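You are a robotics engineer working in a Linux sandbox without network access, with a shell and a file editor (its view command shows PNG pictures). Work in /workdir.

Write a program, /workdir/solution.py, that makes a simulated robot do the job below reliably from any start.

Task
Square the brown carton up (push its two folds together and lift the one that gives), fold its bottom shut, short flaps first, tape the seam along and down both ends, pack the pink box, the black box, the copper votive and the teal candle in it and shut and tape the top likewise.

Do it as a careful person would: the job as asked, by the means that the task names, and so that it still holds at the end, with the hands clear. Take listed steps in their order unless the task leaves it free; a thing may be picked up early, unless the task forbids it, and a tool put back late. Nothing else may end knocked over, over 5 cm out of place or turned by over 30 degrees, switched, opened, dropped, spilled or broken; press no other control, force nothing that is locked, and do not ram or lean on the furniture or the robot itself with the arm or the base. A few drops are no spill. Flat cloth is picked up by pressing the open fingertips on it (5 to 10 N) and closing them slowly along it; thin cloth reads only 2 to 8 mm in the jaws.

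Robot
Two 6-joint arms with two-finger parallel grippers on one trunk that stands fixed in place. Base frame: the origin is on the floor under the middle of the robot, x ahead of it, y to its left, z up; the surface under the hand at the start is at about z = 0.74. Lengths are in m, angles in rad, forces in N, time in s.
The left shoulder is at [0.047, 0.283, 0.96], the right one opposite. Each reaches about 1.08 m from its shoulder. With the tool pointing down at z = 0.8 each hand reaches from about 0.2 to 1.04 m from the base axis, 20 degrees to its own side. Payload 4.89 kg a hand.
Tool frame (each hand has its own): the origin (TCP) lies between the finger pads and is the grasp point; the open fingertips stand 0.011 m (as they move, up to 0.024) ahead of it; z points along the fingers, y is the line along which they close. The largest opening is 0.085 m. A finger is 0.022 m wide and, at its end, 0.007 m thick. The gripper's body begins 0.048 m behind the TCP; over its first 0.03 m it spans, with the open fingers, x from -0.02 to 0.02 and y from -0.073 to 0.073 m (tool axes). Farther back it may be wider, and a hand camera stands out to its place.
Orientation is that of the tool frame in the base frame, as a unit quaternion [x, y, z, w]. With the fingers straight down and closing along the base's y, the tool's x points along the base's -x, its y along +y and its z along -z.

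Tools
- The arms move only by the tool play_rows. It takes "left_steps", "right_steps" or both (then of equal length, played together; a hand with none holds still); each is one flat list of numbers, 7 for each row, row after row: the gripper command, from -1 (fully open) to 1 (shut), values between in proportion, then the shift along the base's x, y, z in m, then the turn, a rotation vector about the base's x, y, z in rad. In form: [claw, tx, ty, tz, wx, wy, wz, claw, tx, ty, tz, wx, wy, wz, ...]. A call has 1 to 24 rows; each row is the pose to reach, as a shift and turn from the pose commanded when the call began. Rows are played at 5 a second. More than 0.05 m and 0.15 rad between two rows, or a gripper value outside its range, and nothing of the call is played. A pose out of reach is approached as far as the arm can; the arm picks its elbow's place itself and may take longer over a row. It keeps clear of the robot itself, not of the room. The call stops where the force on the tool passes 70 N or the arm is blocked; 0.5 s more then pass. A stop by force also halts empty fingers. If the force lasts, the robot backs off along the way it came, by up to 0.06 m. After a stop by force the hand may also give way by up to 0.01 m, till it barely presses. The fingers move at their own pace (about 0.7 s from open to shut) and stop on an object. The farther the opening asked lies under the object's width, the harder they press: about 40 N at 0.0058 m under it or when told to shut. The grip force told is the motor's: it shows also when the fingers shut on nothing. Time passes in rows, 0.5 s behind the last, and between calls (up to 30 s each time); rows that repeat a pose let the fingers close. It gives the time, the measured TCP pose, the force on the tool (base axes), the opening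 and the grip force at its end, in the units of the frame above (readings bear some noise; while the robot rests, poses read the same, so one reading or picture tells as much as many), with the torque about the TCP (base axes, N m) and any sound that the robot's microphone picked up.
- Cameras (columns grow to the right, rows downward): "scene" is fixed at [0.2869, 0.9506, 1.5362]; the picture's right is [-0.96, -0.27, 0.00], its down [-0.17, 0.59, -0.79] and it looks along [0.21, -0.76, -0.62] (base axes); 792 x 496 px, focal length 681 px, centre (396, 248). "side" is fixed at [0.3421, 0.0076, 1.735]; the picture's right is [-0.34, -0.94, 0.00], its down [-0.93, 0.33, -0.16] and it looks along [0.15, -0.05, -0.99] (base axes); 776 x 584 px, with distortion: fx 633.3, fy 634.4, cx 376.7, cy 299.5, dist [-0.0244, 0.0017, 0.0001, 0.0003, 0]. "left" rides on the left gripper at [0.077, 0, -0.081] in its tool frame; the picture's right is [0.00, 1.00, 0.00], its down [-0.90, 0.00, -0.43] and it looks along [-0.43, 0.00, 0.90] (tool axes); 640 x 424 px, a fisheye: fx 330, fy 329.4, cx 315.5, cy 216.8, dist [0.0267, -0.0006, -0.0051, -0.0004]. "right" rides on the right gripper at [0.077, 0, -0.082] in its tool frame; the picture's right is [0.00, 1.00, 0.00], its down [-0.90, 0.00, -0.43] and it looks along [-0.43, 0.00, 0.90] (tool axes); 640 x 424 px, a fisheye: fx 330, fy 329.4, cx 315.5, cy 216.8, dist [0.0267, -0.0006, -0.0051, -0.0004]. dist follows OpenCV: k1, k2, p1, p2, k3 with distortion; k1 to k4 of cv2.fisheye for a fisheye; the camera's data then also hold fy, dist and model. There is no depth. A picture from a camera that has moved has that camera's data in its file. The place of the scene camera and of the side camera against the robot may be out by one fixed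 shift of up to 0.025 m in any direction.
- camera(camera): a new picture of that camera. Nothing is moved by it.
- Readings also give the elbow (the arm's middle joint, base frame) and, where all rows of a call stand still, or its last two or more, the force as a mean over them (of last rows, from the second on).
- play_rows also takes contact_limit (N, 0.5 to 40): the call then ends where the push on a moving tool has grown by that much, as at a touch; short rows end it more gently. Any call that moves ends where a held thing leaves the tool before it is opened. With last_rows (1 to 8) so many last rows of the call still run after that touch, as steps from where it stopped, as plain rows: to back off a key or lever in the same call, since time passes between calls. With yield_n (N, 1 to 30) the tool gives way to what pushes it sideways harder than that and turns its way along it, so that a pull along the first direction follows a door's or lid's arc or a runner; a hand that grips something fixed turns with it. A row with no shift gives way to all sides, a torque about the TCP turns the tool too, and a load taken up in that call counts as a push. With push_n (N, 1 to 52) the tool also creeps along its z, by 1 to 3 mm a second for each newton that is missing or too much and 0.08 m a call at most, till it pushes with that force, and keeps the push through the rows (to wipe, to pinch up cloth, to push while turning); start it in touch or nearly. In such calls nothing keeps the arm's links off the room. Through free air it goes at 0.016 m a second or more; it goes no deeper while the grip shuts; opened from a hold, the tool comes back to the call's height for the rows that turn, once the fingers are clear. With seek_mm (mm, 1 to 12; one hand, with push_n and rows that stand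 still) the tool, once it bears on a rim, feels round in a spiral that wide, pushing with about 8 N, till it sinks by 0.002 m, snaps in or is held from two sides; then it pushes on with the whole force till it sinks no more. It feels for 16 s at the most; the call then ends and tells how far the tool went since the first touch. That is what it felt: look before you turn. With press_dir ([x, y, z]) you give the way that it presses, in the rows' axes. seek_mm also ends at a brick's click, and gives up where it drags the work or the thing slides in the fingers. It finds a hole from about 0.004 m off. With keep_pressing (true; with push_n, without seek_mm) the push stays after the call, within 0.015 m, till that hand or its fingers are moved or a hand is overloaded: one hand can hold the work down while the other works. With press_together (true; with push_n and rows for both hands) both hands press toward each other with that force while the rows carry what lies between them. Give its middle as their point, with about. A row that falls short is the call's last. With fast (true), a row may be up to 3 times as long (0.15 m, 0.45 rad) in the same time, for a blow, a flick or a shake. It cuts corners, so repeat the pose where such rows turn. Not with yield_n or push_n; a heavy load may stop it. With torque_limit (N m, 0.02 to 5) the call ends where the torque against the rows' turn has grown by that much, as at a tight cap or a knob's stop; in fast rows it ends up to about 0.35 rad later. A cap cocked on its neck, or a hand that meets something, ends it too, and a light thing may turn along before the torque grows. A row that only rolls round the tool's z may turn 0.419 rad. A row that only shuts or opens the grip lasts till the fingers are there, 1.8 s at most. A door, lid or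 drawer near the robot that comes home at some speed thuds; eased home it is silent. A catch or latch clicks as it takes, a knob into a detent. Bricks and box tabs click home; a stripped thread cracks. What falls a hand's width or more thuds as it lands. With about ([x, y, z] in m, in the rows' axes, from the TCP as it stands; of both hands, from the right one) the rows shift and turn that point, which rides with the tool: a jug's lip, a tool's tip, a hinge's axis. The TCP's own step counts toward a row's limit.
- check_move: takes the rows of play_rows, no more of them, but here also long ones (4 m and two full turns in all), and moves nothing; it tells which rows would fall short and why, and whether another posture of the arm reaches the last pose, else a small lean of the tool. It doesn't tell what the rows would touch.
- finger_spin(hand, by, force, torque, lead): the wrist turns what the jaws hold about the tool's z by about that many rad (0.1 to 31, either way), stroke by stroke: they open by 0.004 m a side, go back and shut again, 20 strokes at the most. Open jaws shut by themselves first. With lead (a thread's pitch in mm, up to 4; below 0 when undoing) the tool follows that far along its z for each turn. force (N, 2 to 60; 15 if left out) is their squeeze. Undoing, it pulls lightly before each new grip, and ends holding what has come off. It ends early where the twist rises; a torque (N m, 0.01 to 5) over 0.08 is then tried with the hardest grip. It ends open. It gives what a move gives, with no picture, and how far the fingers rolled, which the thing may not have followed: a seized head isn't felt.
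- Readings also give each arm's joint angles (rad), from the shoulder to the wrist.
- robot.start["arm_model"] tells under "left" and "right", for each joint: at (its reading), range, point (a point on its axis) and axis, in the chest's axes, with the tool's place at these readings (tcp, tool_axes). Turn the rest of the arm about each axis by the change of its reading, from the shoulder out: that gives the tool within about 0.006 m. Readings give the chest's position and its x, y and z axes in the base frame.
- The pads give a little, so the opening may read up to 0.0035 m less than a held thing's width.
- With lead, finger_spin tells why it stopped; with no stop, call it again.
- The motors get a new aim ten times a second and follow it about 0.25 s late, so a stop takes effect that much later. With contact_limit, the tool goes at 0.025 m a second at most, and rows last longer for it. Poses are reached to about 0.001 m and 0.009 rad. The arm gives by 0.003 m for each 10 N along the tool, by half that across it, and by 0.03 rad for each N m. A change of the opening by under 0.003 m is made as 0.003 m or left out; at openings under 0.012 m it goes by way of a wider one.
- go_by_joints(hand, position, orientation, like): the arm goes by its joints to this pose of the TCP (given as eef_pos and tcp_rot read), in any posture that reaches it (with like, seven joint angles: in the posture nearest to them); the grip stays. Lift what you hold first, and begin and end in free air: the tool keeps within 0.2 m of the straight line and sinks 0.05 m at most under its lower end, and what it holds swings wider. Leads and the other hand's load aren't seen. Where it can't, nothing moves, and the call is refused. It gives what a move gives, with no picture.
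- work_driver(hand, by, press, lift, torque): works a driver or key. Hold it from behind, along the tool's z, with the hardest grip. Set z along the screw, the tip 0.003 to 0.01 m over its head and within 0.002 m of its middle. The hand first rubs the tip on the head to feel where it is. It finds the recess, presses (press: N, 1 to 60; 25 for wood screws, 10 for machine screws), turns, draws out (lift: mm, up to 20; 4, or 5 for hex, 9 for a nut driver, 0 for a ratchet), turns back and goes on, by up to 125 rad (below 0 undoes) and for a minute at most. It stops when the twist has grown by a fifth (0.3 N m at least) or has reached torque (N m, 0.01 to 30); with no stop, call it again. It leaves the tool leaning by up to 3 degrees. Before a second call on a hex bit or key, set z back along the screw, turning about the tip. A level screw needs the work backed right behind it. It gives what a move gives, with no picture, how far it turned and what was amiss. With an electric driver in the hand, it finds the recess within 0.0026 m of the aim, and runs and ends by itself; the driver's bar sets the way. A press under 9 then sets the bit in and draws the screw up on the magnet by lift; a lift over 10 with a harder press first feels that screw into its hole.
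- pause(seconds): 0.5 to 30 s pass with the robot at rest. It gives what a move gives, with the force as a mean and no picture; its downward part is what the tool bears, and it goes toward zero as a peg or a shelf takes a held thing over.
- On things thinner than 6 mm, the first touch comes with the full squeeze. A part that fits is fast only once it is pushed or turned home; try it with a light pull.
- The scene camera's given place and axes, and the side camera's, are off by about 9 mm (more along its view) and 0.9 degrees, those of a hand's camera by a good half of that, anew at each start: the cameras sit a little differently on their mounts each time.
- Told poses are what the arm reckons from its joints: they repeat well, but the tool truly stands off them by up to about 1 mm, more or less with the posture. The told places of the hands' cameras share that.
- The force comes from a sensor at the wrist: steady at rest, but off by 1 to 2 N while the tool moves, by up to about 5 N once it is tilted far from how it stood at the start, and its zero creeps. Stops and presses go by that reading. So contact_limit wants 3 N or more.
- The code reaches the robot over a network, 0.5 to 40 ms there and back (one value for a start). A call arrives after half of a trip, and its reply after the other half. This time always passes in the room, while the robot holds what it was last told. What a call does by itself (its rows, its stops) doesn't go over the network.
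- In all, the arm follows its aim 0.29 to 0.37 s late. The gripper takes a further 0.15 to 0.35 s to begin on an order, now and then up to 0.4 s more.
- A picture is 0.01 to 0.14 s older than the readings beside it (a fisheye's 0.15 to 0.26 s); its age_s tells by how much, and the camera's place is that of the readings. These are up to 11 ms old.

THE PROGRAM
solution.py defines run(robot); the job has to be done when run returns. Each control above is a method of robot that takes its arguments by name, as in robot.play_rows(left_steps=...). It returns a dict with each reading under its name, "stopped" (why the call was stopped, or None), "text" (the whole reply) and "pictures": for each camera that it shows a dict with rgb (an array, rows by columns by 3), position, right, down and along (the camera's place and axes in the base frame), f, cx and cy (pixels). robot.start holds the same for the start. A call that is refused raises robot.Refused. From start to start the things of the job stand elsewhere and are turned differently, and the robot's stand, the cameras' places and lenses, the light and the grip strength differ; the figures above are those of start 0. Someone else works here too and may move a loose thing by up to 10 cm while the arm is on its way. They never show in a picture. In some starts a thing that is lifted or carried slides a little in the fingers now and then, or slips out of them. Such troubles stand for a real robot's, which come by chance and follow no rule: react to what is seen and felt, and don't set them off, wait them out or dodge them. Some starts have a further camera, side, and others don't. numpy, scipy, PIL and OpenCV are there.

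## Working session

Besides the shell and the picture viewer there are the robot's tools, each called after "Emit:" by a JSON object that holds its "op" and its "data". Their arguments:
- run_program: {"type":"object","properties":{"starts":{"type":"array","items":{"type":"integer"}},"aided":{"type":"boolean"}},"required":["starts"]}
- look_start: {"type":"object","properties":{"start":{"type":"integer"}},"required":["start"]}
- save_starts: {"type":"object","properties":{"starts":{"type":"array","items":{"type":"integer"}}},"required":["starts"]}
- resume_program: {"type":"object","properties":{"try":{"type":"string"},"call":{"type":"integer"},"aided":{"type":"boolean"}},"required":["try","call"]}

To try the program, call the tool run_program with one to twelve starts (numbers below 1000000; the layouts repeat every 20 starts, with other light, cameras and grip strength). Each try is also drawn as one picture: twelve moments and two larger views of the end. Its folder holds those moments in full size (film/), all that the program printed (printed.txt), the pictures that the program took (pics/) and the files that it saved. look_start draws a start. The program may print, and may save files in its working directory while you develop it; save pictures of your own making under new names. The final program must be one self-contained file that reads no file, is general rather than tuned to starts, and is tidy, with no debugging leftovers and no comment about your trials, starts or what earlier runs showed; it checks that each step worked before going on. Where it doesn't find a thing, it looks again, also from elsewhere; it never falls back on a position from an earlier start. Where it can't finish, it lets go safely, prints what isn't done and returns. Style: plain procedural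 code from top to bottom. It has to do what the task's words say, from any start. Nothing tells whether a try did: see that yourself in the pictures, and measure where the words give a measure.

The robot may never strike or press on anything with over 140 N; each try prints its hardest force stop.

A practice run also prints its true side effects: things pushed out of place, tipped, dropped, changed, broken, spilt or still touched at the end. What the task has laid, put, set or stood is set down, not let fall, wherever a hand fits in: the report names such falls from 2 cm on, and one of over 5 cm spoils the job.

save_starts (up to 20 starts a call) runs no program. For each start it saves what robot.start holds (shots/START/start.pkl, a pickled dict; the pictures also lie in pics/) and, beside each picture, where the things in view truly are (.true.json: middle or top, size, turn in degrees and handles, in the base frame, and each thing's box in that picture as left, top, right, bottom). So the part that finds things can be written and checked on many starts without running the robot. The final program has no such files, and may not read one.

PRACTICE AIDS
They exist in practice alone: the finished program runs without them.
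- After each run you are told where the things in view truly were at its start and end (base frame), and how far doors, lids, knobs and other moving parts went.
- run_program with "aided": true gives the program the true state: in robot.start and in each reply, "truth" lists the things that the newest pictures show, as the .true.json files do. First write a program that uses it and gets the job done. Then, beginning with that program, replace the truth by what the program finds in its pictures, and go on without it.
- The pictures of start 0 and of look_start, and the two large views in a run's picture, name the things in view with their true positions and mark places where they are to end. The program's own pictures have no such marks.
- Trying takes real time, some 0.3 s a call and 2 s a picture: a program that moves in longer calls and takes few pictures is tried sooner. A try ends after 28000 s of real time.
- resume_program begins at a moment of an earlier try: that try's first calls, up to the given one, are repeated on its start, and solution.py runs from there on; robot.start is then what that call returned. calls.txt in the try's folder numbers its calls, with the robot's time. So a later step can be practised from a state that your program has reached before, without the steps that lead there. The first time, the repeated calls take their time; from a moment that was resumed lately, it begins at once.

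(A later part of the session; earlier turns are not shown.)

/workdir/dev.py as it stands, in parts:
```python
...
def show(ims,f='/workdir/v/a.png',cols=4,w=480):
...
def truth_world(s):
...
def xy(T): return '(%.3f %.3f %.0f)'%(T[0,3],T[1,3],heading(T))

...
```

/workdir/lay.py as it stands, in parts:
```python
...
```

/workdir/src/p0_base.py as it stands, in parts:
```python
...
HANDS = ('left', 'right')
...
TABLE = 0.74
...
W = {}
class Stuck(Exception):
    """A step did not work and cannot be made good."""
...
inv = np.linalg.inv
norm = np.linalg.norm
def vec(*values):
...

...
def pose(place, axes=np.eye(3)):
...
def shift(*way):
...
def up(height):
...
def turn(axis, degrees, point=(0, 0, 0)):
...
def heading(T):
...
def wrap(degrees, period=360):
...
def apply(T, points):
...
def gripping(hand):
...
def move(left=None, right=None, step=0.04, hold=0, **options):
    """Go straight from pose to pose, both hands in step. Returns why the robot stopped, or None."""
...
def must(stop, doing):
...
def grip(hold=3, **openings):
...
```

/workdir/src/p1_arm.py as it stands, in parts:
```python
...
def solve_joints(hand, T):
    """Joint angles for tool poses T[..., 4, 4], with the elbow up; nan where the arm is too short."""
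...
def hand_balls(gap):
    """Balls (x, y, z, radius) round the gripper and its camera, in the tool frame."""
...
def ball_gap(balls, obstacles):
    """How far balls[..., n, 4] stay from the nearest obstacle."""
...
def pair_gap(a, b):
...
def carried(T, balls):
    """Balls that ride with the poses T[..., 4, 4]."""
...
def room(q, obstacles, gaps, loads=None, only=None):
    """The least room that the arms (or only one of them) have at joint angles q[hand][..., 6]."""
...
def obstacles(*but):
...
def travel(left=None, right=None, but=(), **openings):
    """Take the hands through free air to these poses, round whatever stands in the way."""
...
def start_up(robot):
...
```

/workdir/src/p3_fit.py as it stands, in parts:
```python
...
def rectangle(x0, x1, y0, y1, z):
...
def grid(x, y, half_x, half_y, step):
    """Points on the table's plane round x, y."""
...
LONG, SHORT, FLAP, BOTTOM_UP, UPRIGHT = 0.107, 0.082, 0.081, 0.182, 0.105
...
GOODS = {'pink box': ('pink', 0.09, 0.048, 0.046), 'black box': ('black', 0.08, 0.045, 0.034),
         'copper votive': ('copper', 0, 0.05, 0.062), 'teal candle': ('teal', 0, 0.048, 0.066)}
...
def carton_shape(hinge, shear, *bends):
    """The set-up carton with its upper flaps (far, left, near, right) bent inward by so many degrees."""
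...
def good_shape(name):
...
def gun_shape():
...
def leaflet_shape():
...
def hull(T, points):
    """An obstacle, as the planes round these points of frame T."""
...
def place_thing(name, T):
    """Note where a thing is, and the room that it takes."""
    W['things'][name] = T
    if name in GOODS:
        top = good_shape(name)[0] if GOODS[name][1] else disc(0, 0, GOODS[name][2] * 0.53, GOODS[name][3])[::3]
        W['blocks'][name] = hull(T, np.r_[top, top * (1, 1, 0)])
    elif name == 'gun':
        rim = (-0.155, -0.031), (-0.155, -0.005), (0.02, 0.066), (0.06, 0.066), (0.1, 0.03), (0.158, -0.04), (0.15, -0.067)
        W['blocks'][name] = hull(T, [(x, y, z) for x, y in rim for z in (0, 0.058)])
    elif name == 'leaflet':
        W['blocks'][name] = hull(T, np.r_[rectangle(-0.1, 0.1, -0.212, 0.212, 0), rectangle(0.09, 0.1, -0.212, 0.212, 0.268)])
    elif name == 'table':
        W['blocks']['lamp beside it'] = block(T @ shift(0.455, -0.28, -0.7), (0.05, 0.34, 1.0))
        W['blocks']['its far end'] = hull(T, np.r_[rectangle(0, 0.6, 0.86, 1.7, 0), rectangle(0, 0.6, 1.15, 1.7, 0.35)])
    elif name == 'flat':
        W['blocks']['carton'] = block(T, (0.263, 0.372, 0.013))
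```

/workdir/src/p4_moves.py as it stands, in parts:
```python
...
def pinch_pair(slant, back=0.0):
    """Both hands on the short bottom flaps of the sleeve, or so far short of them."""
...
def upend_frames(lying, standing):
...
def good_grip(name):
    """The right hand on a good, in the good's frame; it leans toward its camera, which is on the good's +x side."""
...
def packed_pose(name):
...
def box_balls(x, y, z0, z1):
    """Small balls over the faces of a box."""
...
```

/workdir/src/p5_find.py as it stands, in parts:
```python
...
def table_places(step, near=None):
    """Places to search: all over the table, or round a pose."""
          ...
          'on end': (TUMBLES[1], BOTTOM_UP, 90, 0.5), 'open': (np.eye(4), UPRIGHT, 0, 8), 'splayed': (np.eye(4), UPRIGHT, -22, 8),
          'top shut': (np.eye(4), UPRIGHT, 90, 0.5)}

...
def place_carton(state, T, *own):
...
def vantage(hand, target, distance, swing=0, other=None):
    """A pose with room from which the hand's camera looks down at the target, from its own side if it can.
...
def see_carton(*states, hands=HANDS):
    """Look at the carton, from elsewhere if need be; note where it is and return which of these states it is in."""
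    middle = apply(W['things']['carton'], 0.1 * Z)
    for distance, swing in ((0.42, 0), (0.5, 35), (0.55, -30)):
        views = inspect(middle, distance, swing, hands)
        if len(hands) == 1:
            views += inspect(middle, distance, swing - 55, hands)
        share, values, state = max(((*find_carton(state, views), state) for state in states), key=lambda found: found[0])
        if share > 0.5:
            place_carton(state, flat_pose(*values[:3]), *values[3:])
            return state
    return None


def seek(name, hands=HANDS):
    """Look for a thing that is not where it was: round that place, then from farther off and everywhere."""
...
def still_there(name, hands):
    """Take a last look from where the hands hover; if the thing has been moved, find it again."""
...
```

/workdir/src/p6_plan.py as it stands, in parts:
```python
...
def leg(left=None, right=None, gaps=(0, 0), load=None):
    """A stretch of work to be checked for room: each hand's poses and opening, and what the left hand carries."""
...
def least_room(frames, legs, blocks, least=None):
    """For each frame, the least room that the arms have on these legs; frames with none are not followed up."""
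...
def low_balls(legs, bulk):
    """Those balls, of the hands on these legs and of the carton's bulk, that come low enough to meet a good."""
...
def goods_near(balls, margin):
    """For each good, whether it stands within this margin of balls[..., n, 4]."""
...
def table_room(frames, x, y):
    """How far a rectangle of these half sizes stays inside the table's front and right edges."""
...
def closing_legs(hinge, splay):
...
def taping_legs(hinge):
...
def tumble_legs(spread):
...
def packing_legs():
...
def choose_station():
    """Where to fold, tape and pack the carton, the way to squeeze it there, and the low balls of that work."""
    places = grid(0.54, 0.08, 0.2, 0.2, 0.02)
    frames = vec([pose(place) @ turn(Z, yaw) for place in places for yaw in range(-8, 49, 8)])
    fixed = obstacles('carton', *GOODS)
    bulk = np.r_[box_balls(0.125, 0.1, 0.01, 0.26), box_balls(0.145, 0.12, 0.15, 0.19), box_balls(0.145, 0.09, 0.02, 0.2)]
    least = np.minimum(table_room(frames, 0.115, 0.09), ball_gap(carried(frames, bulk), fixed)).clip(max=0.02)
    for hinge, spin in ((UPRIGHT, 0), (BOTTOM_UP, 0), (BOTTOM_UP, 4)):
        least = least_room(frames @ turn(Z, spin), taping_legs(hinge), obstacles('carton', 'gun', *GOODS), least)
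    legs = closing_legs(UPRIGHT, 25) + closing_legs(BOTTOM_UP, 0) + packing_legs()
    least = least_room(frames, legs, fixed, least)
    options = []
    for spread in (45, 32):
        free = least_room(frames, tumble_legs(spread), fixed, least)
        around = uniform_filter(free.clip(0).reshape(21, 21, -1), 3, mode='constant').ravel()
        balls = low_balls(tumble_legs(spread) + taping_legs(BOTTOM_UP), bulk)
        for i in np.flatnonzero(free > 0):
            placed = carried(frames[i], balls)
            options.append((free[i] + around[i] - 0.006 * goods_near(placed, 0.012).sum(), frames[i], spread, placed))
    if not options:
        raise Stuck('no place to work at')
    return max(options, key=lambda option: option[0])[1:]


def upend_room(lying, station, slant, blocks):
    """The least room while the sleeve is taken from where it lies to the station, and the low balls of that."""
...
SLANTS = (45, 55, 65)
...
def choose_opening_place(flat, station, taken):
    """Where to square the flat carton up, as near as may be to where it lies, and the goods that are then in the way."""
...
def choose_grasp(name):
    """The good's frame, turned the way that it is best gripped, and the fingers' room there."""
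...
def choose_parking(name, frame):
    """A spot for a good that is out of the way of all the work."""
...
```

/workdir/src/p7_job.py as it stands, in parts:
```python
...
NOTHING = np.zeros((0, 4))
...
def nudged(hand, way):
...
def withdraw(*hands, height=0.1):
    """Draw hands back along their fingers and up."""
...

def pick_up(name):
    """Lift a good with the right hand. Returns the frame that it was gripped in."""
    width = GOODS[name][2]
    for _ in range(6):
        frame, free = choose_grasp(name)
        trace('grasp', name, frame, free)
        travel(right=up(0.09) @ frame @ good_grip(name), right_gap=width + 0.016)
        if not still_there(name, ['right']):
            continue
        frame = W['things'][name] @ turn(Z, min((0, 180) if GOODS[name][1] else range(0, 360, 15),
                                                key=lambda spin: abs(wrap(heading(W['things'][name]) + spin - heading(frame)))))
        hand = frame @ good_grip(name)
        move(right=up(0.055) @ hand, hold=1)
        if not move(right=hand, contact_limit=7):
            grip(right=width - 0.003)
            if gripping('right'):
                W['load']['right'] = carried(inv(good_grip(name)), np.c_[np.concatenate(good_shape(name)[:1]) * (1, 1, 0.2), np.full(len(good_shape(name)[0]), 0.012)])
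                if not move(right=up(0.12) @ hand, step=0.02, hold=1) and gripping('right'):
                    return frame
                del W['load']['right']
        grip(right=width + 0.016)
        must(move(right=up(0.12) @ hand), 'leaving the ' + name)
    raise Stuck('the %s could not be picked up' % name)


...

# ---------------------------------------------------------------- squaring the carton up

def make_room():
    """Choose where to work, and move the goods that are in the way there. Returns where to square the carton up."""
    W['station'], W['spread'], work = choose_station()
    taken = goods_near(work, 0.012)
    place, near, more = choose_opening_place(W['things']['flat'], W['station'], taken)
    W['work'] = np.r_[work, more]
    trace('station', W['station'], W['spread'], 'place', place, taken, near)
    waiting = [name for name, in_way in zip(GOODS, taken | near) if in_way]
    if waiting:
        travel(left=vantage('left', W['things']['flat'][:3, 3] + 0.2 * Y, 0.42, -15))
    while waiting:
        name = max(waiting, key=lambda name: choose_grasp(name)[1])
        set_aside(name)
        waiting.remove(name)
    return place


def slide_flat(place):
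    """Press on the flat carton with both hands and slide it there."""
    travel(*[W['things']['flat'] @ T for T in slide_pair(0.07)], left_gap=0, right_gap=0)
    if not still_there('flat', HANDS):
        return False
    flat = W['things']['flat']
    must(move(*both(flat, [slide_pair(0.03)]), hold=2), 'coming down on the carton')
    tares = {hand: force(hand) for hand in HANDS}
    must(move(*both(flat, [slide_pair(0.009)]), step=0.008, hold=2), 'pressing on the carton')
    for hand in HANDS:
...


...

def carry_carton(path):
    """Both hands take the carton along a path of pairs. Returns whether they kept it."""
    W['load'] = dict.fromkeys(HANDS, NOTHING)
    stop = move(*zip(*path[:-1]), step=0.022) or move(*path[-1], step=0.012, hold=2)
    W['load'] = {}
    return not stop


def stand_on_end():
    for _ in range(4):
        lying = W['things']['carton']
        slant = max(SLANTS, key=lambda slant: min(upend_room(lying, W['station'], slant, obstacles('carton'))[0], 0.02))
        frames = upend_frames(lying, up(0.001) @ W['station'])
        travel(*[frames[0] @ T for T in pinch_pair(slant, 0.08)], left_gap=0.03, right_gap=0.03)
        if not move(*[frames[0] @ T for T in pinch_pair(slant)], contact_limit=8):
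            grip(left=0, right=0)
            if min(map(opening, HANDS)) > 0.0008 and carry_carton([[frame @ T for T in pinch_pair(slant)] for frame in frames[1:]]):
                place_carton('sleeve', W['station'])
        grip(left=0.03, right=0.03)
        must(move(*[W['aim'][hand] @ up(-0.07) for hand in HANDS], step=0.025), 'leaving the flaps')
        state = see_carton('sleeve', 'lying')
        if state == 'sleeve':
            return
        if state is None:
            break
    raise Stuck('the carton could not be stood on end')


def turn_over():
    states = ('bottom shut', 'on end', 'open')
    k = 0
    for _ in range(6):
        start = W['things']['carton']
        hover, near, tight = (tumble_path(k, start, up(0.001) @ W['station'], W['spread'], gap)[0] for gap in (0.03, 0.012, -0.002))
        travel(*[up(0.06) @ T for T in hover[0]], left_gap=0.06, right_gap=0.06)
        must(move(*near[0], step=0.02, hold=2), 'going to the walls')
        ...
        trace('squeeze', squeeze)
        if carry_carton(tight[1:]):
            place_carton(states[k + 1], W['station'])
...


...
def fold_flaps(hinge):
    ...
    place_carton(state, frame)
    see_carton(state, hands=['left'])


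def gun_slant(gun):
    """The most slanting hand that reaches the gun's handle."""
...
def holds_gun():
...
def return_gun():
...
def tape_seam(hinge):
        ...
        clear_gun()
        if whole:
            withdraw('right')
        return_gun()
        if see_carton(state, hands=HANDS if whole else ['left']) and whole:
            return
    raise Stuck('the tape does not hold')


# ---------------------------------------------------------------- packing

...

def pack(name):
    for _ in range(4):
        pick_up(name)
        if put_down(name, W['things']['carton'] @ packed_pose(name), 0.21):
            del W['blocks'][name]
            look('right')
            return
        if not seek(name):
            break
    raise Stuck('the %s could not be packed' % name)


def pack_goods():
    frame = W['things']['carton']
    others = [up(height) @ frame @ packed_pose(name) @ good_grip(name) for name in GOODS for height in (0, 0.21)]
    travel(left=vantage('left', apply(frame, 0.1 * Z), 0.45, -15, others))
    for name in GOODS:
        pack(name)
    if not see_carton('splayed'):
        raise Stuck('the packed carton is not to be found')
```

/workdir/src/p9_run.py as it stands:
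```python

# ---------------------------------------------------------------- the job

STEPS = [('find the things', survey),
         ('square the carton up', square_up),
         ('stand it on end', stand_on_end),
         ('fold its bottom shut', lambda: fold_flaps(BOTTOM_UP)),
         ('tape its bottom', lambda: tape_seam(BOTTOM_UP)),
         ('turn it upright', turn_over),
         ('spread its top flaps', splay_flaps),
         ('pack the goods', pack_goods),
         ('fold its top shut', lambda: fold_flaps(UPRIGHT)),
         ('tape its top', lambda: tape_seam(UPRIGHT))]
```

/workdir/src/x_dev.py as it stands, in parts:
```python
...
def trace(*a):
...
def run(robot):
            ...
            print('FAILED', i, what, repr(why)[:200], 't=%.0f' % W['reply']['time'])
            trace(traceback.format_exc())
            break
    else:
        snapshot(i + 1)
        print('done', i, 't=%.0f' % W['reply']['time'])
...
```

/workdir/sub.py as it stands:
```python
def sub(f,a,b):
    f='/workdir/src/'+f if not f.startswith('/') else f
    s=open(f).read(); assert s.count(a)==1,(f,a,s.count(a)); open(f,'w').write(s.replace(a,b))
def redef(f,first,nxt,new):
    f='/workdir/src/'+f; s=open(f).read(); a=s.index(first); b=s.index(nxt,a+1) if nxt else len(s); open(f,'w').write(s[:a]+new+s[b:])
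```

```bash
cd /workdir && cat > plan_pic.py <<'EOF'
exec(open('dev.py').read())
def px(p): return np.round(np.c_[(0.75-p[:,1])*400,(1.25-p[:,0])*400]).astype(np.int32)
def plot(s):
    truth_world(s); im=np.full((440,560,3),255,np.uint8); T=W['things']
    def poly(p,c,t=1): cv2.polylines(im,[px(p)],True,c,t,cv2.LINE_AA)
    poly(apply(T['table'],rectangle(0,.6,0,1.1,0)),(0,0,0)); poly(apply(T['leaflet'],leaflet_shape()[0]),(0,160,0)); poly(apply(T['flat'],rectangle(-.1315,.1315,-.185,.185,0)),(200,150,50))
    for f in gun_shape()[:2]: poly(apply(T['gun'],f),(255,0,0))
    S,sp,b=choose_station(); tk=goods_near(b,.012); W['station']=S
    P,near,b2=choose_opening_place(T['flat'],S,tk); W['work']=np.r_[b,b2]
    ov=im.copy()
    for B,c in ((b2,(255,220,220)),(b,(200,200,255))):
        for p,r in zip(px(B),B[:,3]): cv2.circle(ov,tuple(map(int,p)),int(r*400)+1,c,-1)
    im[:]=np.minimum(im,ov)
    poly(apply(S,rectangle(-LONG,LONG,-SHORT,SHORT,0)),(0,0,255))
    cols=[(255,0,255),(0,0,0),(200,100,0),(0,170,170)]
    for n,c in zip(GOODS,cols): poly(apply(T[n],good_shape(n)[0]),c,2)
    try:
        for n,m,c in zip(GOODS,tk|near,cols):
            if m: F=choose_parking(n,choose_grasp(n)[0]); place_thing(n,F); poly(apply(F,good_shape(n)[0]),c,1)
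    except Stuck as e: print(s,e)
    cv2.putText(im,str(s),(10,30),0,1,(0,0,0),2); return im
show([plot(int(s)) for s in sys.argv[1:]],cols=2,w=560)
EOF
python3 plan_pic.py 3 9 10 11
```

```text
3 no place to put the black box aside
9 no place to put the copper votive aside
10 no place to put the teal candle aside
```

View /workdir/v/a.png

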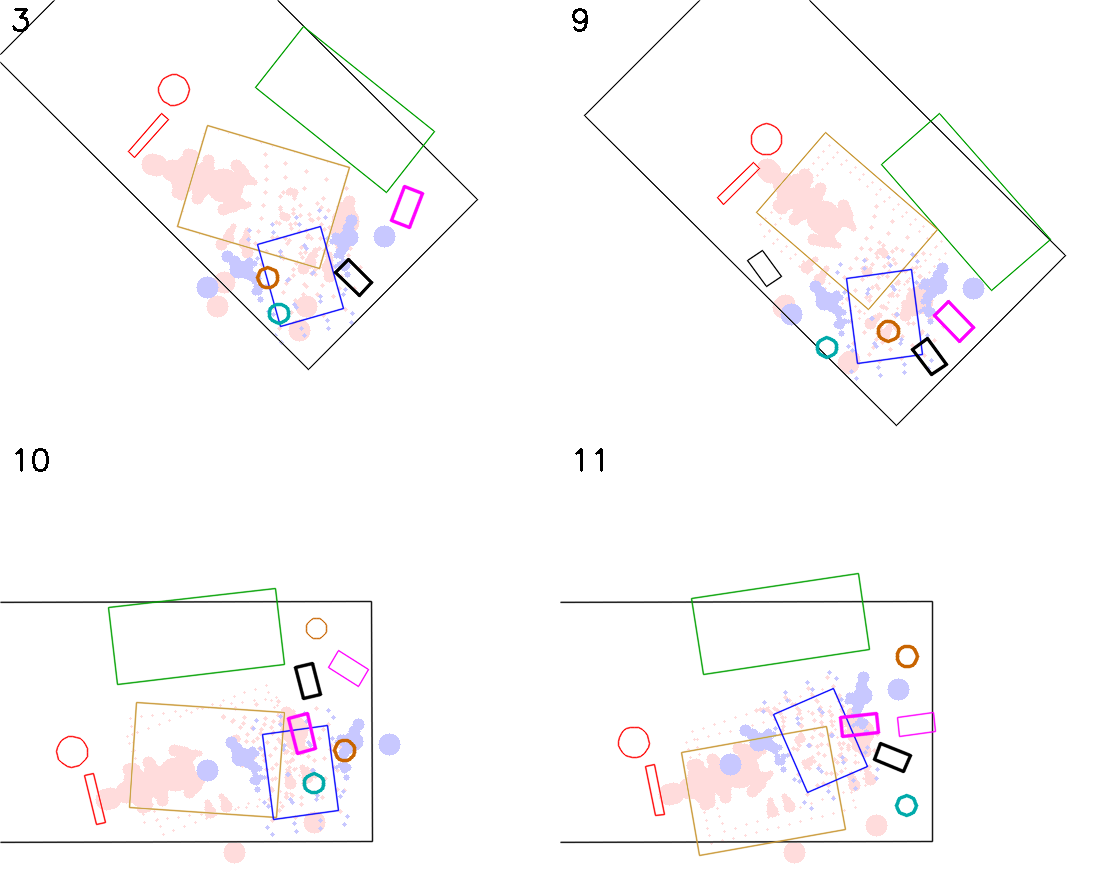

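```bash
cd /workdir && python3 - <<'EOF'
from sub import *
redef('p6_plan.py','def choose_station():','def upend_room','''def stations():
    """Where to fold, tape and pack the carton, best first; with the way to squeeze it there and the low balls of that work."""
    places = grid(0.54, 0.08, 0.2, 0.2, 0.02)
    frames = vec([pose(place) @ turn(Z, yaw) for place in places for yaw in range(-8, 49, 8)])
    fixed = obstacles('carton', *GOODS)
    bulk = np.r_[box_balls(0.125, 0.1, 0.01, 0.26), box_balls(0.145, 0.12, 0.15, 0.19), box_balls(0.145, 0.09, 0.02, 0.2)]
    least = np.minimum(table_room(frames, 0.115, 0.09), ball_gap(carried(frames, bulk), fixed)).clip(max=0.02)
    for hinge, spin in ((UPRIGHT, 0), (BOTTOM_UP, 0), (BOTTOM_UP, 4)):
        least = least_room(frames @ turn(Z, spin), taping_legs(hinge), obstacles('carton', 'gun', *GOODS), least)
    least = least_room(frames, closing_legs(UPRIGHT, 25) + closing_legs(BOTTOM_UP, 0) + packing_legs(), fixed, least)
    options = []
    for spread in (45, 32):
        free = least_room(frames, tumble_legs(spread), fixed, least)
        around = uniform_filter(free.clip(0).reshape(21, 21, -1), 3, mode='constant').ravel()
        balls = low_balls(tumble_legs(spread) + taping_legs(BOTTOM_UP), bulk)
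        for i in np.flatnonzero(free > 0):
            placed = carried(frames[i], balls)
            options.append((free[i] + around[i] - 0.004 * goods_near(placed, 0.012).sum(), frames[i], spread, placed))
    return [option[1:] for option in sorted(options, key=lambda option: -option[0])]


''')
redef('p6_plan.py','def choose_grasp(name):',None,'''def choose_grasp(name, offsets=(0,), blocks=None):
    """The frame in which a good is best gripped (its own, turned, and shifted by one of the offsets), and the room there."""
    _, length, width, _ = GOODS[name]
    frames = vec([W['things'][name] @ turn(Z, spin) @ shift(offset, 0, 0)
                  for spin in range(0, 360, 180 if length else 15) for offset in (offsets if length else [0])])
    legs = [leg(right=[up(height) @ good_grip(name) for height in (0, 0.03, 0.08, 0.2)], gaps=(0, width + 0.014))]
    free = least_room(frames, legs, obstacles(name) if blocks is None else blocks)
    twist = np.abs(solve_joints('right', frames @ good_grip(name))[:, 5])
    best = np.argmax(np.minimum(free, 0.012) - 0.001 * np.nan_to_num(twist, nan=9) - 0.2 * norm(frames - W['things'][name], axis=1)[:, 3])
    return frames[best], free[best]


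OFF_MIDDLE = (0, -0.01, 0.01, -0.02, 0.02)


def open_carton(station):
    """The room that the carton takes while it is packed."""
    return hull(station, np.concatenate(carton_shape(UPRIGHT, 0, *[-25] * 4)) * (1.06, 1.08, 1))


def choose_parking(name):
    """A spot for a good that is out of the way of all the work, and where it can be gripped again."""
    _, length, width, height = GOODS[name]
    frames = vec([pose(place) @ turn(Z, spin) for place in table_places(0.015) for spin in range(0, 360, 30)])
    ends = carried(frames, vec([(side * max(length - width, 0) / 2, 0, 0.01, width * (0.65 if length else 0.5)) for side in (1, -1)]))
    local = apply(inv(W['things']['table']), frames[:, :3, 3])
    least = np.min([ball_gap(ends, obstacles(name)) - 0.015, local[:, :2].min(1) - 0.035, 0.56 - local[:, 0]], 0).clip(max=0.02)
    legs = [leg(right=[up(rise) @ good_grip(name) for rise in (0, 0.03, 0.08, 0.2)], gaps=(0, width + 0.014))]
    least = least_room(frames, legs, obstacles(name) + [open_carton(W['station'])], least)
    spread = W['work'][:, 3] ** 2 - (W['work'][:, 2] - TABLE - height - 0.01).clip(0) ** 2
    work = np.c_[W['work'][:, :2], np.full(len(spread), TABLE + 0.01), np.sqrt(spread.clip(0))][spread > 0]
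    for part in np.array_split(np.flatnonzero(least > 0), 20):
        least[part] = np.minimum(least[part], pair_gap(ends[part], work[None]) - 0.01)
    if least.max() <= 0.002:
        raise Stuck('no place to put the %s aside' % name)
    return frames[np.argmax(np.where(least > 0.002, least - 0.02 * norm(frames[:, :3, 3] - W['things'][name][:3, 3], axis=1), -1))]


def plan_work():
    """Choose the station. Returns where to square the carton up, and the goods to put aside first with their spots."""
    things, blocks = W['things'], W['blocks']
    for station, spread, work in stations()[:12]:
        W.update(station=station, spread=spread, things=dict(things), blocks=dict(blocks))
        try:
            taken = goods_near(work, 0.012) | [choose_grasp(name, blocks=[open_carton(station)])[1] < 0.005 for name in GOODS]
            place, near, more = choose_opening_place(things['flat'], station, taken)
            W['work'] = np.r_[work, more]
            waiting, moves = [name for name, in_way in zip(GOODS, taken | near) if in_way], []
            while waiting:
                name = max(waiting, key=lambda name: choose_grasp(name, OFF_MIDDLE)[1])
                moves.append((name, choose_parking(name)))
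                place_thing(*moves[-1])
                waiting.remove(name)
            return place, moves
        except Stuck:
            continue
        finally:
            W.update(things=things, blocks=blocks)
    raise Stuck('no place to work at')


''')
EOF
cat > t2.py <<'EOF'
exec(open('dev.py').read())
for s in map(int,sys.argv[1:]):
    truth_world(s); t=time.time(); o=str(s)
    try:
        P,moves=plan_work(); S=W['station']; k=[np.allclose(x[0],S) and x[1]==W['spread'] for x in stations()].index(True)
        fixed=obstacles('carton',*GOODS)
        r=min(least_room(S[None],l,b)[0] for l,b in((taping_legs(UPRIGHT)+taping_legs(BOTTOM_UP),obstacles('carton','gun',*GOODS)),(closing_legs(UPRIGHT,25)+closing_legs(BOTTOM_UP,0)+packing_legs()+tumble_legs(W['spread']),fixed)))
        o+=' st#%d %s %.0f | slide %s'%(k,xy(S),r*1000,xy(inv(W['things']['flat'])@P))
        for n,F in moves: o+=' %s[%.0f]%s'%(n[:4],choose_grasp(n,OFF_MIDDLE)[1]*1000,xy(F)); place_thing(n,F)
        place_carton('splayed',S); o+=' then'
        for n in GOODS:
            o+=' %.0f'%(choose_grasp(n)[1]*1000)
            if choose_grasp(n)[1]<.002: o+='/%.0f'%(choose_grasp(n,OFF_MIDDLE)[1]*1000)
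            del W['blocks'][n]
    except Stuck as e: o+=' '+str(e)
    print(o,'%.1fs'%(time.time()-t))
EOF
./par t2.py
```

```text
0 st#0 (0.520 0.020 16) 23 | slide (0.000 0.000 0) copp[24](0.525 -0.200 -30) then 16 25 13 40 5.5s
1 st#0 (0.500 0.020 8) 23 | slide (0.000 0.000 0) teal[40](0.480 -0.170 -120) pink[37](0.780 -0.155 -120) blac[11](0.660 -0.155 0) then 32 25 23 12 8.3s
2 st#0 (0.500 0.040 16) 23 | slide (0.000 0.000 -0) pink[16](0.390 -0.185 -90) blac[-3](0.600 -0.140 -30) then 28 35 37 19 7.6s
3 st#0 (0.560 0.000 16) 15 | slide (-0.000 0.000 -0) teal[40](0.600 -0.215 180) copp[26](0.750 -0.365 -60) blac[12](0.705 -0.170 -30) then -7/1 6 12 22 7.1s
4 st#0 (0.420 0.000 8) 19 | slide (0.000 0.000 -24) then 17 33 32 16 3.2s
5 st#0 (0.500 0.080 24) 23 | slide (-0.000 -0.020 8) pink[31](0.615 -0.110 0) blac[7](0.735 -0.155 120) then 33 20 14 40 6.4s
6 st#0 (0.420 -0.020 8) 22 | slide (0.000 -0.000 -0) pink[40](0.315 0.310 0) teal[30](0.705 -0.050 60) copp[24](0.765 0.010 -150) then 36 9 13 19 7.6s
7 st#0 (0.520 0.060 16) 23 | slide (0.000 0.000 0) teal[16](0.405 -0.200 0) then 40 29 17 40 5.9s
8 st#0 (0.440 -0.020 8) 23 | slide (0.020 -0.020 0) pink[12](0.750 -0.170 120) then 21 34 13 24 4.5s
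9 st#0 (0.460 -0.060 8) 20 | slide (-0.030 -0.026 -0) copp[40](0.585 0.205 0) teal[40](0.645 0.280 -150) pink[29](0.450 -0.260 -120) blac[35](0.495 0.145 60) then 30 32 40 34 11.0s
10 st#7 (0.500 0.120 24) 2 | slide (0.001 -0.020 24) blac[35](0.675 -0.035 0) teal[34](0.360 -0.065 180) pink[11](0.600 -0.125 0) then 23 25 21 33 48.8s
11 st#0 (0.500 0.100 24) 14 | slide (0.072 -0.053 8) pink[32](0.585 -0.080 -30) blac[21](0.465 -0.125 -30) then 30 21 22 40 6.9s
12 st#0 (0.500 0.020 8) 23 | slide (0.000 0.000 0) copp[25](0.705 -0.095 0) teal[18](0.795 -0.110 150) pink[7](0.750 0.145 -120) then 22 10 13 40 11.1s
13 st#0 (0.500 0.060 16) 23 | slide (0.042 -0.014 8) teal[40](0.690 -0.110 0) then 11 29 40 29 6.1s
14 st#0 (0.560 0.060 16) 23 | slide (0.000 -0.000 -0) blac[10](0.435 -0.170 -90) then 40 35 40 20 5.1s
15 st#0 (0.480 0.040 16) 19 | slide (0.060 -0.019 8) pink[40](0.570 -0.155 -30) then 40 12 15 36 4.7s
16 st#0 (0.400 0.000 8) 12 | slide (0.020 -0.001 0) pink[7](0.510 -0.215 -30) then 29 35 11 40 3.5s
17 st#0 (0.500 0.020 16) 23 | slide (0.000 0.000 -0) copp[37](0.375 -0.170 -120) pink[10](0.645 -0.185 0) then 39 35 16 27 7.2s
18 st#0 (0.480 0.020 16) 23 | slide (0.000 -0.000 -0) pink[31](0.465 -0.215 -30) then 12 35 30 39 4.7s
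19 st#0 (0.420 -0.020 8) 14 | slide (0.024 -0.014 16) pink[35](0.270 -0.215 0) copp[24](0.435 -0.215 -120) teal[30](0.600 -0.155 -60) blac[13](0.705 -0.140 -150) then 27 24 12 19 9.7s
```

```bash
cd /workdir && python3 - <<'EOF'
from sub import *
sub('p6_plan.py',"- 0.004 * goods_near(placed","- 0.006 * goods_near(placed")
sub('p6_plan.py',"0.56 - local[:, 0]], 0).clip(max=0.02)","0.56 - local[:, 0]], 0).clip(max=0.012)")
sub('p6_plan.py',"least - 0.02 * norm(frames[:, :3, 3] - W['things'][name][:3, 3], axis=1), -1))]","least - 0.01 * norm(frames[:, :3, 3] - W['things'][name][:3, 3], axis=1), -1))]")
s=open('plan_pic.py').read()
s=s.replace("S,sp,b=choose_station(); tk=goods_near(b,.012)","S,sp,b=stations()[0]; tk=goods_near(b,.012)| [choose_grasp(name, blocks=[open_carton(S)])[1] < 0.005 for name in GOODS]").replace("choose_parking(n,choose_grasp(n)[0])","choose_parking(n)")
open('plan_pic.py','w').write(s)
EOF
./par t2.py; python3 plan_pic.py 3 10 2 19
```

```text
0 st#0 (0.520 0.020 16) 23 | slide (0.000 0.000 0) copp[24](0.525 -0.200 0) then 12 25 13 40 5.5s
1 st#0 (0.520 0.080 16) 17 | slide (0.000 0.000 0) pink[38](0.555 -0.110 -60) then 21 35 12 26 5.0s
2 st#0 (0.500 0.040 16) 23 | slide (0.000 0.000 -0) pink[16](0.390 -0.170 180) blac[-3](0.645 -0.110 -30) then 22 20 37 19 7.4s
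3 st#0 (0.560 0.000 16) 15 | slide (-0.000 0.000 -0) teal[40](0.600 -0.215 180) copp[26](0.750 -0.365 -60) blac[12](0.705 -0.170 -30) then -7/1 6 12 22 7.1s
4 st#0 (0.420 0.000 8) 19 | slide (0.000 0.000 -24) then 17 33 32 16 3.2s
5 st#0 (0.500 0.080 24) 23 | slide (-0.000 -0.020 8) pink[31](0.615 -0.095 -150) blac[7](0.360 -0.110 180) then 19 29 14 40 6.7s
6 st#0 (0.480 0.080 24) 11 | slide (-0.014 0.042 -0) then 28 9 25 40 3.2s
7 st#0 (0.520 0.060 16) 23 | slide (0.000 0.000 0) teal[16](0.615 -0.230 30) then 35 35 26 40 6.0s
8 st#0 (0.440 -0.020 8) 23 | slide (0.020 -0.020 0) pink[12](0.435 -0.215 -90) then 12 34 13 24 4.9s
9 st#0 (0.460 -0.060 8) 20 | slide (-0.030 -0.026 -0) copp[40](0.585 0.205 0) teal[40](0.630 0.280 -150) pink[29](0.450 -0.260 -120) blac[35](0.495 0.145 60) then 30 32 40 40 10.7s
10 st#0 (0.420 0.000 8) 15 | slide (0.001 -0.020 24) teal[34](0.600 -0.125 0) copp[17](0.675 -0.095 -150) pink[11](0.765 -0.035 120) then 18 -5/-0 19 24 8.4s
11 st#0 (0.500 0.100 24) 14 | slide (0.072 -0.053 8) pink[32](0.570 -0.080 -90) blac[31](0.450 -0.125 -150) then 23 29 22 40 7.2s
12 st#0 (0.500 0.020 8) 23 | slide (0.000 0.000 0) copp[25](0.690 -0.095 0) teal[18](0.765 -0.125 120) pink[7](0.750 0.145 -120) then 22 10 12 40 10.5s
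13 st#0 (0.500 0.060 16) 23 | slide (0.042 -0.014 8) teal[40](0.645 -0.125 0) then 11 29 40 32 6.4s
14 st#0 (0.560 0.060 16) 23 | slide (0.000 -0.000 -0) blac[10](0.435 -0.155 120) then 40 28 40 20 4.8s
15 st#0 (0.480 0.040 16) 19 | slide (0.060 -0.019 8) pink[40](0.585 -0.155 -30) then 11 12 15 36 5.3s
16 st#0 (0.400 0.000 8) 12 | slide (0.020 -0.001 0) pink[7](0.315 -0.275 -30) then 24 35 11 40 3.8s
17 st#0 (0.540 0.060 16) 23 | slide (0.000 0.000 -0) then 10 35 20 27 3.8s
18 st#0 (0.480 0.020 16) 23 | slide (0.000 -0.000 -0) pink[31](0.465 -0.200 0) then 18 35 30 39 4.6s
19 st#0 (0.440 0.040 16) 10 | slide (0.024 -0.014 16) copp[24](0.465 -0.185 0) teal[30](0.540 -0.155 0) blac[13](0.255 -0.110 180) then 32 26 31 29 8.3s
```

View /workdir/v/a.png

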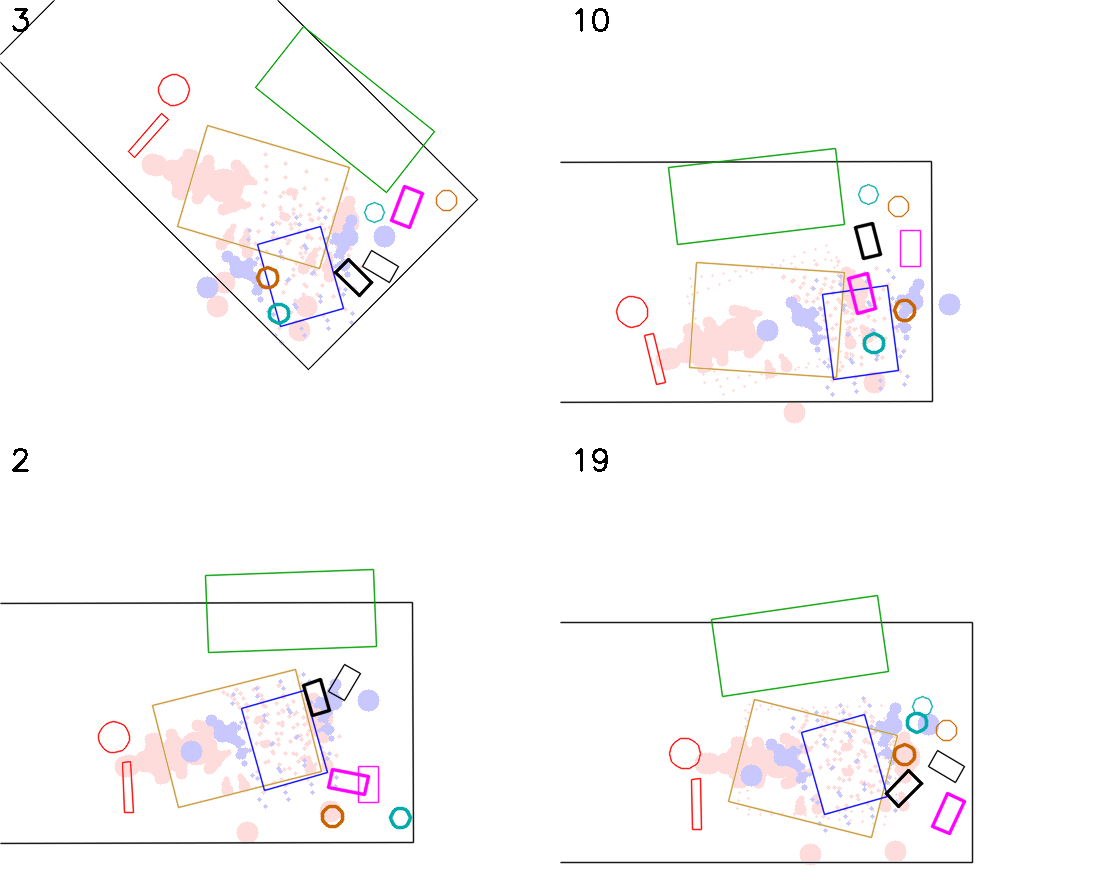

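```bash
cd /workdir && python3 - <<'EOF'
from sub import *
sub('p6_plan.py',"""    spread = W['work'][:, 3] ** 2 - (W['work'][:, 2] - TABLE - height - 0.01).clip(0) ** 2
    work = np.c_[W['work'][:, :2], np.full(len(spread), TABLE + 0.01), np.sqrt(spread.clip(0))][spread > 0]
""","""    earlier = [other for other in list(GOODS)[:list(GOODS).index(name)] if other in W['blocks']]
    work = np.concatenate([W['work']] + [carried(choose_grasp(other, OFF_MIDDLE, obstacles('carton', name, other))[0] @ good_grip(other),
                                                 hand_balls(GOODS[other][2] + 0.014)) for other in earlier])
    spread = work[:, 3] ** 2 - (work[:, 2] - TABLE - height - 0.01).clip(0) ** 2
    work = np.c_[work[:, :2], np.full(len(work), TABLE + 0.01), np.sqrt(spread.clip(0))][spread > 0]
""")
sub('p6_plan.py',"""            return place, moves
""","""            W['work'] = work
            return place, moves
""")
sub('p3_fit.py',"""    W['things'][name] = T
    if name in GOODS:
""","""    if name in GOODS and not GOODS[name][1]:
        T = pose(T[:3, 3])
    W['things'][name] = T
    if name in GOODS:
""")
redef('p7_job.py','def pick_up(name):','# ---------------------------------------------------------------- squaring','''def short_of(hand, T):
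    return norm(W['at'][hand][:3, 3] - T[:3, 3])


def pick_up(name, offsets=(0,)):
    """Lift a good with the right hand. Returns how it lies in the frame of the grip, or None if the hand has no room."""
    width = GOODS[name][2]
    for _ in range(6):
        frame, free = choose_grasp(name, offsets)
        trace('grasp', name, frame, free)
        if free < (0.002 if len(offsets) == 1 else -0.005):
            return None
        before = W['things'][name]
        travel(right=up(0.09) @ frame @ good_grip(name), right_gap=width + 0.014)
        if not still_there(name, ['right']):
            continue
        now = W['things'][name]
        frame = shift(now[:3, 3] - before[:3, 3]) @ turn(Z, wrap(heading(now) - heading(before), 180), before[:3, 3]) @ frame
        hand = frame @ good_grip(name)
        move(right=up(0.055) @ hand, hold=1)
        if not move(right=hand, contact_limit=7) or short_of('right', hand) < 0.006:
            grip(right=width - 0.003)
            if gripping('right'):
                lower = good_shape(name)[0] * (1, 1, 0.2)
                W['load']['right'] = carried(inv(hand) @ now, np.c_[lower, np.full(len(lower), 0.012)])
                W['held'] = name, frame
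                if not move(right=up(0.12) @ hand, step=0.02, hold=1) and gripping('right'):
                    return inv(frame) @ now
                del W['load']['right']
        grip(right=width + 0.014)
        must(move(right=up(0.12) @ hand), 'leaving the ' + name)
    raise Stuck('the %s could not be picked up' % name)


def put_down(name, target, height):
    """Take the held good to that height over the target and set it down. Returns 'down', 'lost', or 'blocked' if it is still held."""
    hand = target @ good_grip(name)
    try:
        travel(right=up(height) @ hand, but=[name])
    except Stuck:
        if gripping('right'):
            raise
    if gripping('right'):
        stop = move(right=up(-0.008) @ hand, contact_limit=5)
        trace('set down', stop, W['at']['right'][2, 3] - hand[2, 3])
        if gripping('right') and short_of('right', hand) > 0.02:
            must(move(right=up(height) @ hand, step=0.02), 'lifting the ' + name)
            return 'blocked'
    there = gripping('right') or short_of('right', hand) < 0.02
    del W['load']['right']
    grip(right=GOODS[name][2] + 0.008)
    back = W['aim']['right'] @ up(-0.04)
    must(move(right=[back, up(max(0, hand[2, 3] + height - back[2, 3])) @ back], step=0.025, hold=2), 'leaving the ' + name)
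    return 'down' if there else 'lost'


def find_again(name):
    if not seek(name):
        raise Stuck('the %s is not to be found' % name)


def nearest_good(name):
    others = [other for other in GOODS if other != name and other in W['blocks']]
    if not others:
        raise Stuck('no room to grip the ' + name)
    return min(others, key=lambda other: norm(W['things'][other][:3, 3] - W['things'][name][:3, 3]))


def set_aside(name, spot=None):
    """Move a good out of the way, to this spot or to any. Returns False if the hand has no room to grip it."""
    for _ in range(4):
        spot = choose_parking(name) if spot is None else spot
        trace('parking', name, spot)
        lie = pick_up(name, OFF_MIDDLE)
        if lie is None:
            return False
        result = put_down(name, spot, 0.1)
        if result == 'down':
            place_thing(name, spot @ lie)
            return True
        if result == 'blocked':
            put_down(name, W['held'][1], 0.1)
        look_over_goods()
        spot = None
    raise Stuck('the %s could not be put aside' % name)


def look_over_goods():
    for name in GOODS:
        if name in W['blocks']:
            find_again(name)


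''')
redef('p7_job.py','def make_room():','def slide_flat','''def make_room():
    """Choose where to work, and move the goods that are in the way there. Returns where to square the carton up."""
    for _ in range(4):
        place, moves = plan_work()
        trace('station', W['station'], W['spread'], 'place', place, [name for name, _ in moves])
        if moves:
            travel(left=vantage('left', W['things']['flat'][:3, 3] + 0.2 * Y, 0.42, -15))
        stuck = next((name for name, spot in moves if not set_aside(name, spot)), None)
        if stuck is None:
            return place
        if not set_aside(nearest_good(stuck)):
            break
    raise Stuck('the goods could not be moved out of the way')


''')
redef('p7_job.py','def carry_carton(path):','def turn_over','''def carry_carton(path):
    """Both hands take the carton along a path of pairs, or back to its first if they are stopped. Returns whether they got there."""
    W['load'] = dict.fromkeys(HANDS, NOTHING)
    stop = move(*zip(*path[1:-1]), step=0.022) or move(*path[-1], step=0.012, hold=2)
    if stop and 'held thing left' not in stop:
        reached = np.argmin([norm(pair[0] - W['aim']['left']) for pair in path])
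        if reached < len(path) - 1:
            move(*zip(*path[reached::-1]), step=0.015)
    W['load'] = {}
    return not stop


def stand_on_end():
    for _ in range(5):
        lying = W['things']['carton']
        slant = max(SLANTS, key=lambda slant: min(upend_room(lying, W['station'], slant, obstacles('carton'))[0], 0.02))
        frames = upend_frames(lying, up(0.001) @ W['station'])
        travel(*[frames[0] @ T for T in pinch_pair(slant, 0.08)], left_gap=0.03, right_gap=0.03)
        pinch = [frames[0] @ T for T in pinch_pair(slant)]
        if not move(*pinch, contact_limit=8) or max(map(short_of, HANDS, pinch)) < 0.01:
            grip(left=0, right=0)
            grips = [inv(frames[0]) @ W['aim'][hand] for hand in HANDS]
            if min(map(opening, HANDS)) > 0.0008 and carry_carton([[frame @ T for T in grips] for frame in frames]):
                place_carton('sleeve', W['station'])
        grip(left=0.03, right=0.03)
        must(move(*[W['aim'][hand] @ up(-0.07) for hand in HANDS], step=0.025), 'leaving the flaps')
        state = see_carton('sleeve', 'lying')
        if state == 'sleeve':
            return
        if state is None:
            break
    raise Stuck('the carton could not be stood on end')


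''')
sub('p7_job.py',"if carry_carton(tight[1:]):","if carry_carton(tight):")
sub('p7_job.py',"""    see_carton(state, hands=['left'])


def gun_slant""","""    if not see_carton(state, hands=['left']):
        raise Stuck('the flaps are not shut')


def gun_slant""")
sub('p7_job.py',"""        if whole:
            withdraw('right')
        return_gun()
        if see_carton(state, hands=HANDS if whole else ['left']) and whole:
            return
    raise Stuck('the tape does not hold')
""","""        if whole:
            withdraw('right')
        return_gun()
        if whole and see_carton(state, state.replace('shut', 'sprung')) == state:
            return
        if whole or not see_carton(state, hands=['left']):
            break
    raise Stuck('the tape does not hold')
""")
sub('p5_find.py',"""          'top shut': (np.eye(4), UPRIGHT, 90, 0.5)}""","""          'top shut': (np.eye(4), UPRIGHT, 90, 0.5), 'bottom sprung': (np.eye(4), BOTTOM_UP, 45, 2), 'top sprung': (np.eye(4), UPRIGHT, 45, 2)}""")
sub('p5_find.py',"""    for distance, swing in ((0.42, 0), (0.5, 35), (0.55, -30)):""","""    for distance, swing, least in ((0.42, 0, 0.5), (0.5, 35, 0.46), (0.55, -30, 0.42)):""")
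sub('p5_find.py',"if share > 0.5:","if share > least:")
redef('p7_job.py','def pack(name):','def pack_goods','''def pack(name):
    for _ in range(6):
        if pick_up(name) is None:
            if not set_aside(name) and not set_aside(nearest_good(name)):
                break
            continue
        result = put_down(name, W['things']['carton'] @ packed_pose(name), 0.21)
        if result == 'blocked' and see_carton('splayed', hands=['left']):
            result = put_down(name, W['things']['carton'] @ packed_pose(name), 0.21)
        if result == 'down':
            del W['blocks'][name]
            return
        if result == 'blocked':
            break
        find_again(name)
    raise Stuck('the %s could not be packed' % name)


''')
open('/workdir/src/p9_run.py','a').write('''

def let_go():
    """Put down what is held, as far as that can be done, and take the hands off the work."""
    chores = []
    if 'left' in W['load'] and holds_gun():
        chores += [clear_gun, return_gun]
    if 'right' in W['load'] and gripping('right'):
        chores.append(lambda: put_down(*W['held'], 0.1))
    chores += [lambda: move(right=nudged('right', 0.08 * Z), contact_limit=15), lambda: move(left=nudged('left', 0.08 * Z), contact_limit=15)]
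    for chore in chores:
        try:
            chore()
        except (Stuck, W['robot'].Refused) as why:
            print('While letting go:', why)


def run(robot):
    start_up(robot)
    for i, (_, step) in enumerate(STEPS):
        try:
            step()
        except (Stuck, robot.Refused) as why:
            let_go()
            print('Stopped: %s. Not done: %s.' % (why, '; '.join(what for what, _ in STEPS[i:])))
            return
    print('The carton is set up, packed and taped.')
''')
sub('x_dev.py',"""            trace(traceback.format_exc())
""","""            trace(traceback.format_exc())
            W['robot'].camera(camera='scene')
            let_go()
""")
EOF
./par t2.py | cut -c1-200; ./mk 9
```

```text
0 st#0 (0.520 0.020 16) 23 | slide (0.000 0.000 0) copp[24](0.420 -0.185 -90) then 22 25 31 40 5.2s
1 st#0 (0.520 0.080 16) 17 | slide (0.000 0.000 0) pink[38](0.555 -0.110 -60) then 21 35 12 26 4.8s
2 st#0 (0.500 0.040 16) 23 | slide (0.000 0.000 -0) pink[16](0.390 -0.170 180) blac[-3](0.645 -0.110 -30) then 22 20 37 19 8.2s
3 st#0 (0.560 0.000 16) 15 | slide (-0.000 0.000 -0) teal[40](0.660 -0.185 0) blac[30](0.570 -0.200 -90) copp[26](0.750 -0.380 0) then -7/1 8 17 19 8.2s
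4 st#0 (0.420 0.000 8) 19 | slide (0.000 0.000 -24) then 17 33 32 16 3.6s
5 st#0 (0.500 0.080 24) 23 | slide (-0.000 -0.020 8) pink[31](0.615 -0.095 -150) blac[7](0.360 -0.110 180) then 19 29 14 40 7.3s
6 st#0 (0.480 0.080 24) 11 | slide (-0.014 0.042 -0) then 28 9 25 40 3.5s
7 st#0 (0.520 0.060 16) 23 | slide (0.000 0.000 0) teal[16](0.615 -0.230 30) then 30 35 26 40 6.0s
8 st#0 (0.440 -0.020 8) 23 | slide (0.020 -0.020 0) pink[12](0.435 -0.215 -90) then 12 34 13 24 4.9s
9 st#0 (0.460 -0.060 8) 20 | slide (-0.030 -0.026 -0) copp[40](0.585 0.205 0) teal[40](0.630 0.280 -150) pink[29](0.450 -0.260 -120) blac[35](0.495 0.145 60) then 30 32 40 40 12.0s
10 st#0 (0.420 0.000 8) 15 | slide (0.001 -0.020 24) teal[34](0.600 -0.125 0) copp[17](0.690 -0.125 120) pink[11](0.765 -0.035 120) then 18 14 30 24 8.1s
11 st#0 (0.500 0.100 24) 14 | slide (0.072 -0.053 8) pink[32](0.570 -0.080 -90) blac[31](0.450 -0.125 -150) then 23 29 22 40 7.2s
12 st#0 (0.500 0.020 8) 23 | slide (0.000 0.000 0) copp[25](0.690 -0.110 0) teal[18](0.780 -0.110 120) pink[7](0.750 0.145 -120) then 22 10 17 40 12.0s
13 st#0 (0.500 0.060 16) 23 | slide (0.042 -0.014 8) teal[40](0.645 -0.125 0) then 11 29 40 32 6.8s
14 st#0 (0.560 0.060 16) 23 | slide (0.000 -0.000 -0) blac[10](0.435 -0.155 120) then 40 28 40 20 5.5s
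15 st#0 (0.480 0.040 16) 19 | slide (0.060 -0.019 8) pink[40](0.585 -0.155 -30) then 11 12 15 36 5.8s
16 st#0 (0.400 0.000 8) 12 | slide (0.020 -0.001 0) pink[7](0.315 -0.275 -30) then 24 35 11 40 4.0s
17 st#0 (0.540 0.060 16) 23 | slide (0.000 0.000 -0) then 10 35 20 27 4.3s
18 st#0 (0.480 0.020 16) 23 | slide (0.000 -0.000 -0) pink[31](0.465 -0.200 0) then 18 35 30 39 5.4s
19 st#0 (0.440 0.040 16) 10 | slide (0.024 -0.014 16) copp[24](0.465 -0.185 0) teal[30](0.540 -0.155 0) blac[13](0.255 -0.110 180) then 32 26 31 29 9.2s
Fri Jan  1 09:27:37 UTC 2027
```

```bash
cd /workdir && python3 - <<'EOF'
from sub import *
sub('p6_plan.py',"""            W['work'] = work
            return place""","""            W['work at the station'] = work
            return place""")
sub('p7_job.py',"""def pack_goods():
    frame = W['things']['carton']
""","""def pack_goods():
    frame, W['work'] = W['things']['carton'], W['work at the station']
""")
EOF
./mk 9
```

```text
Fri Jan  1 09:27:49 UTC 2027
```

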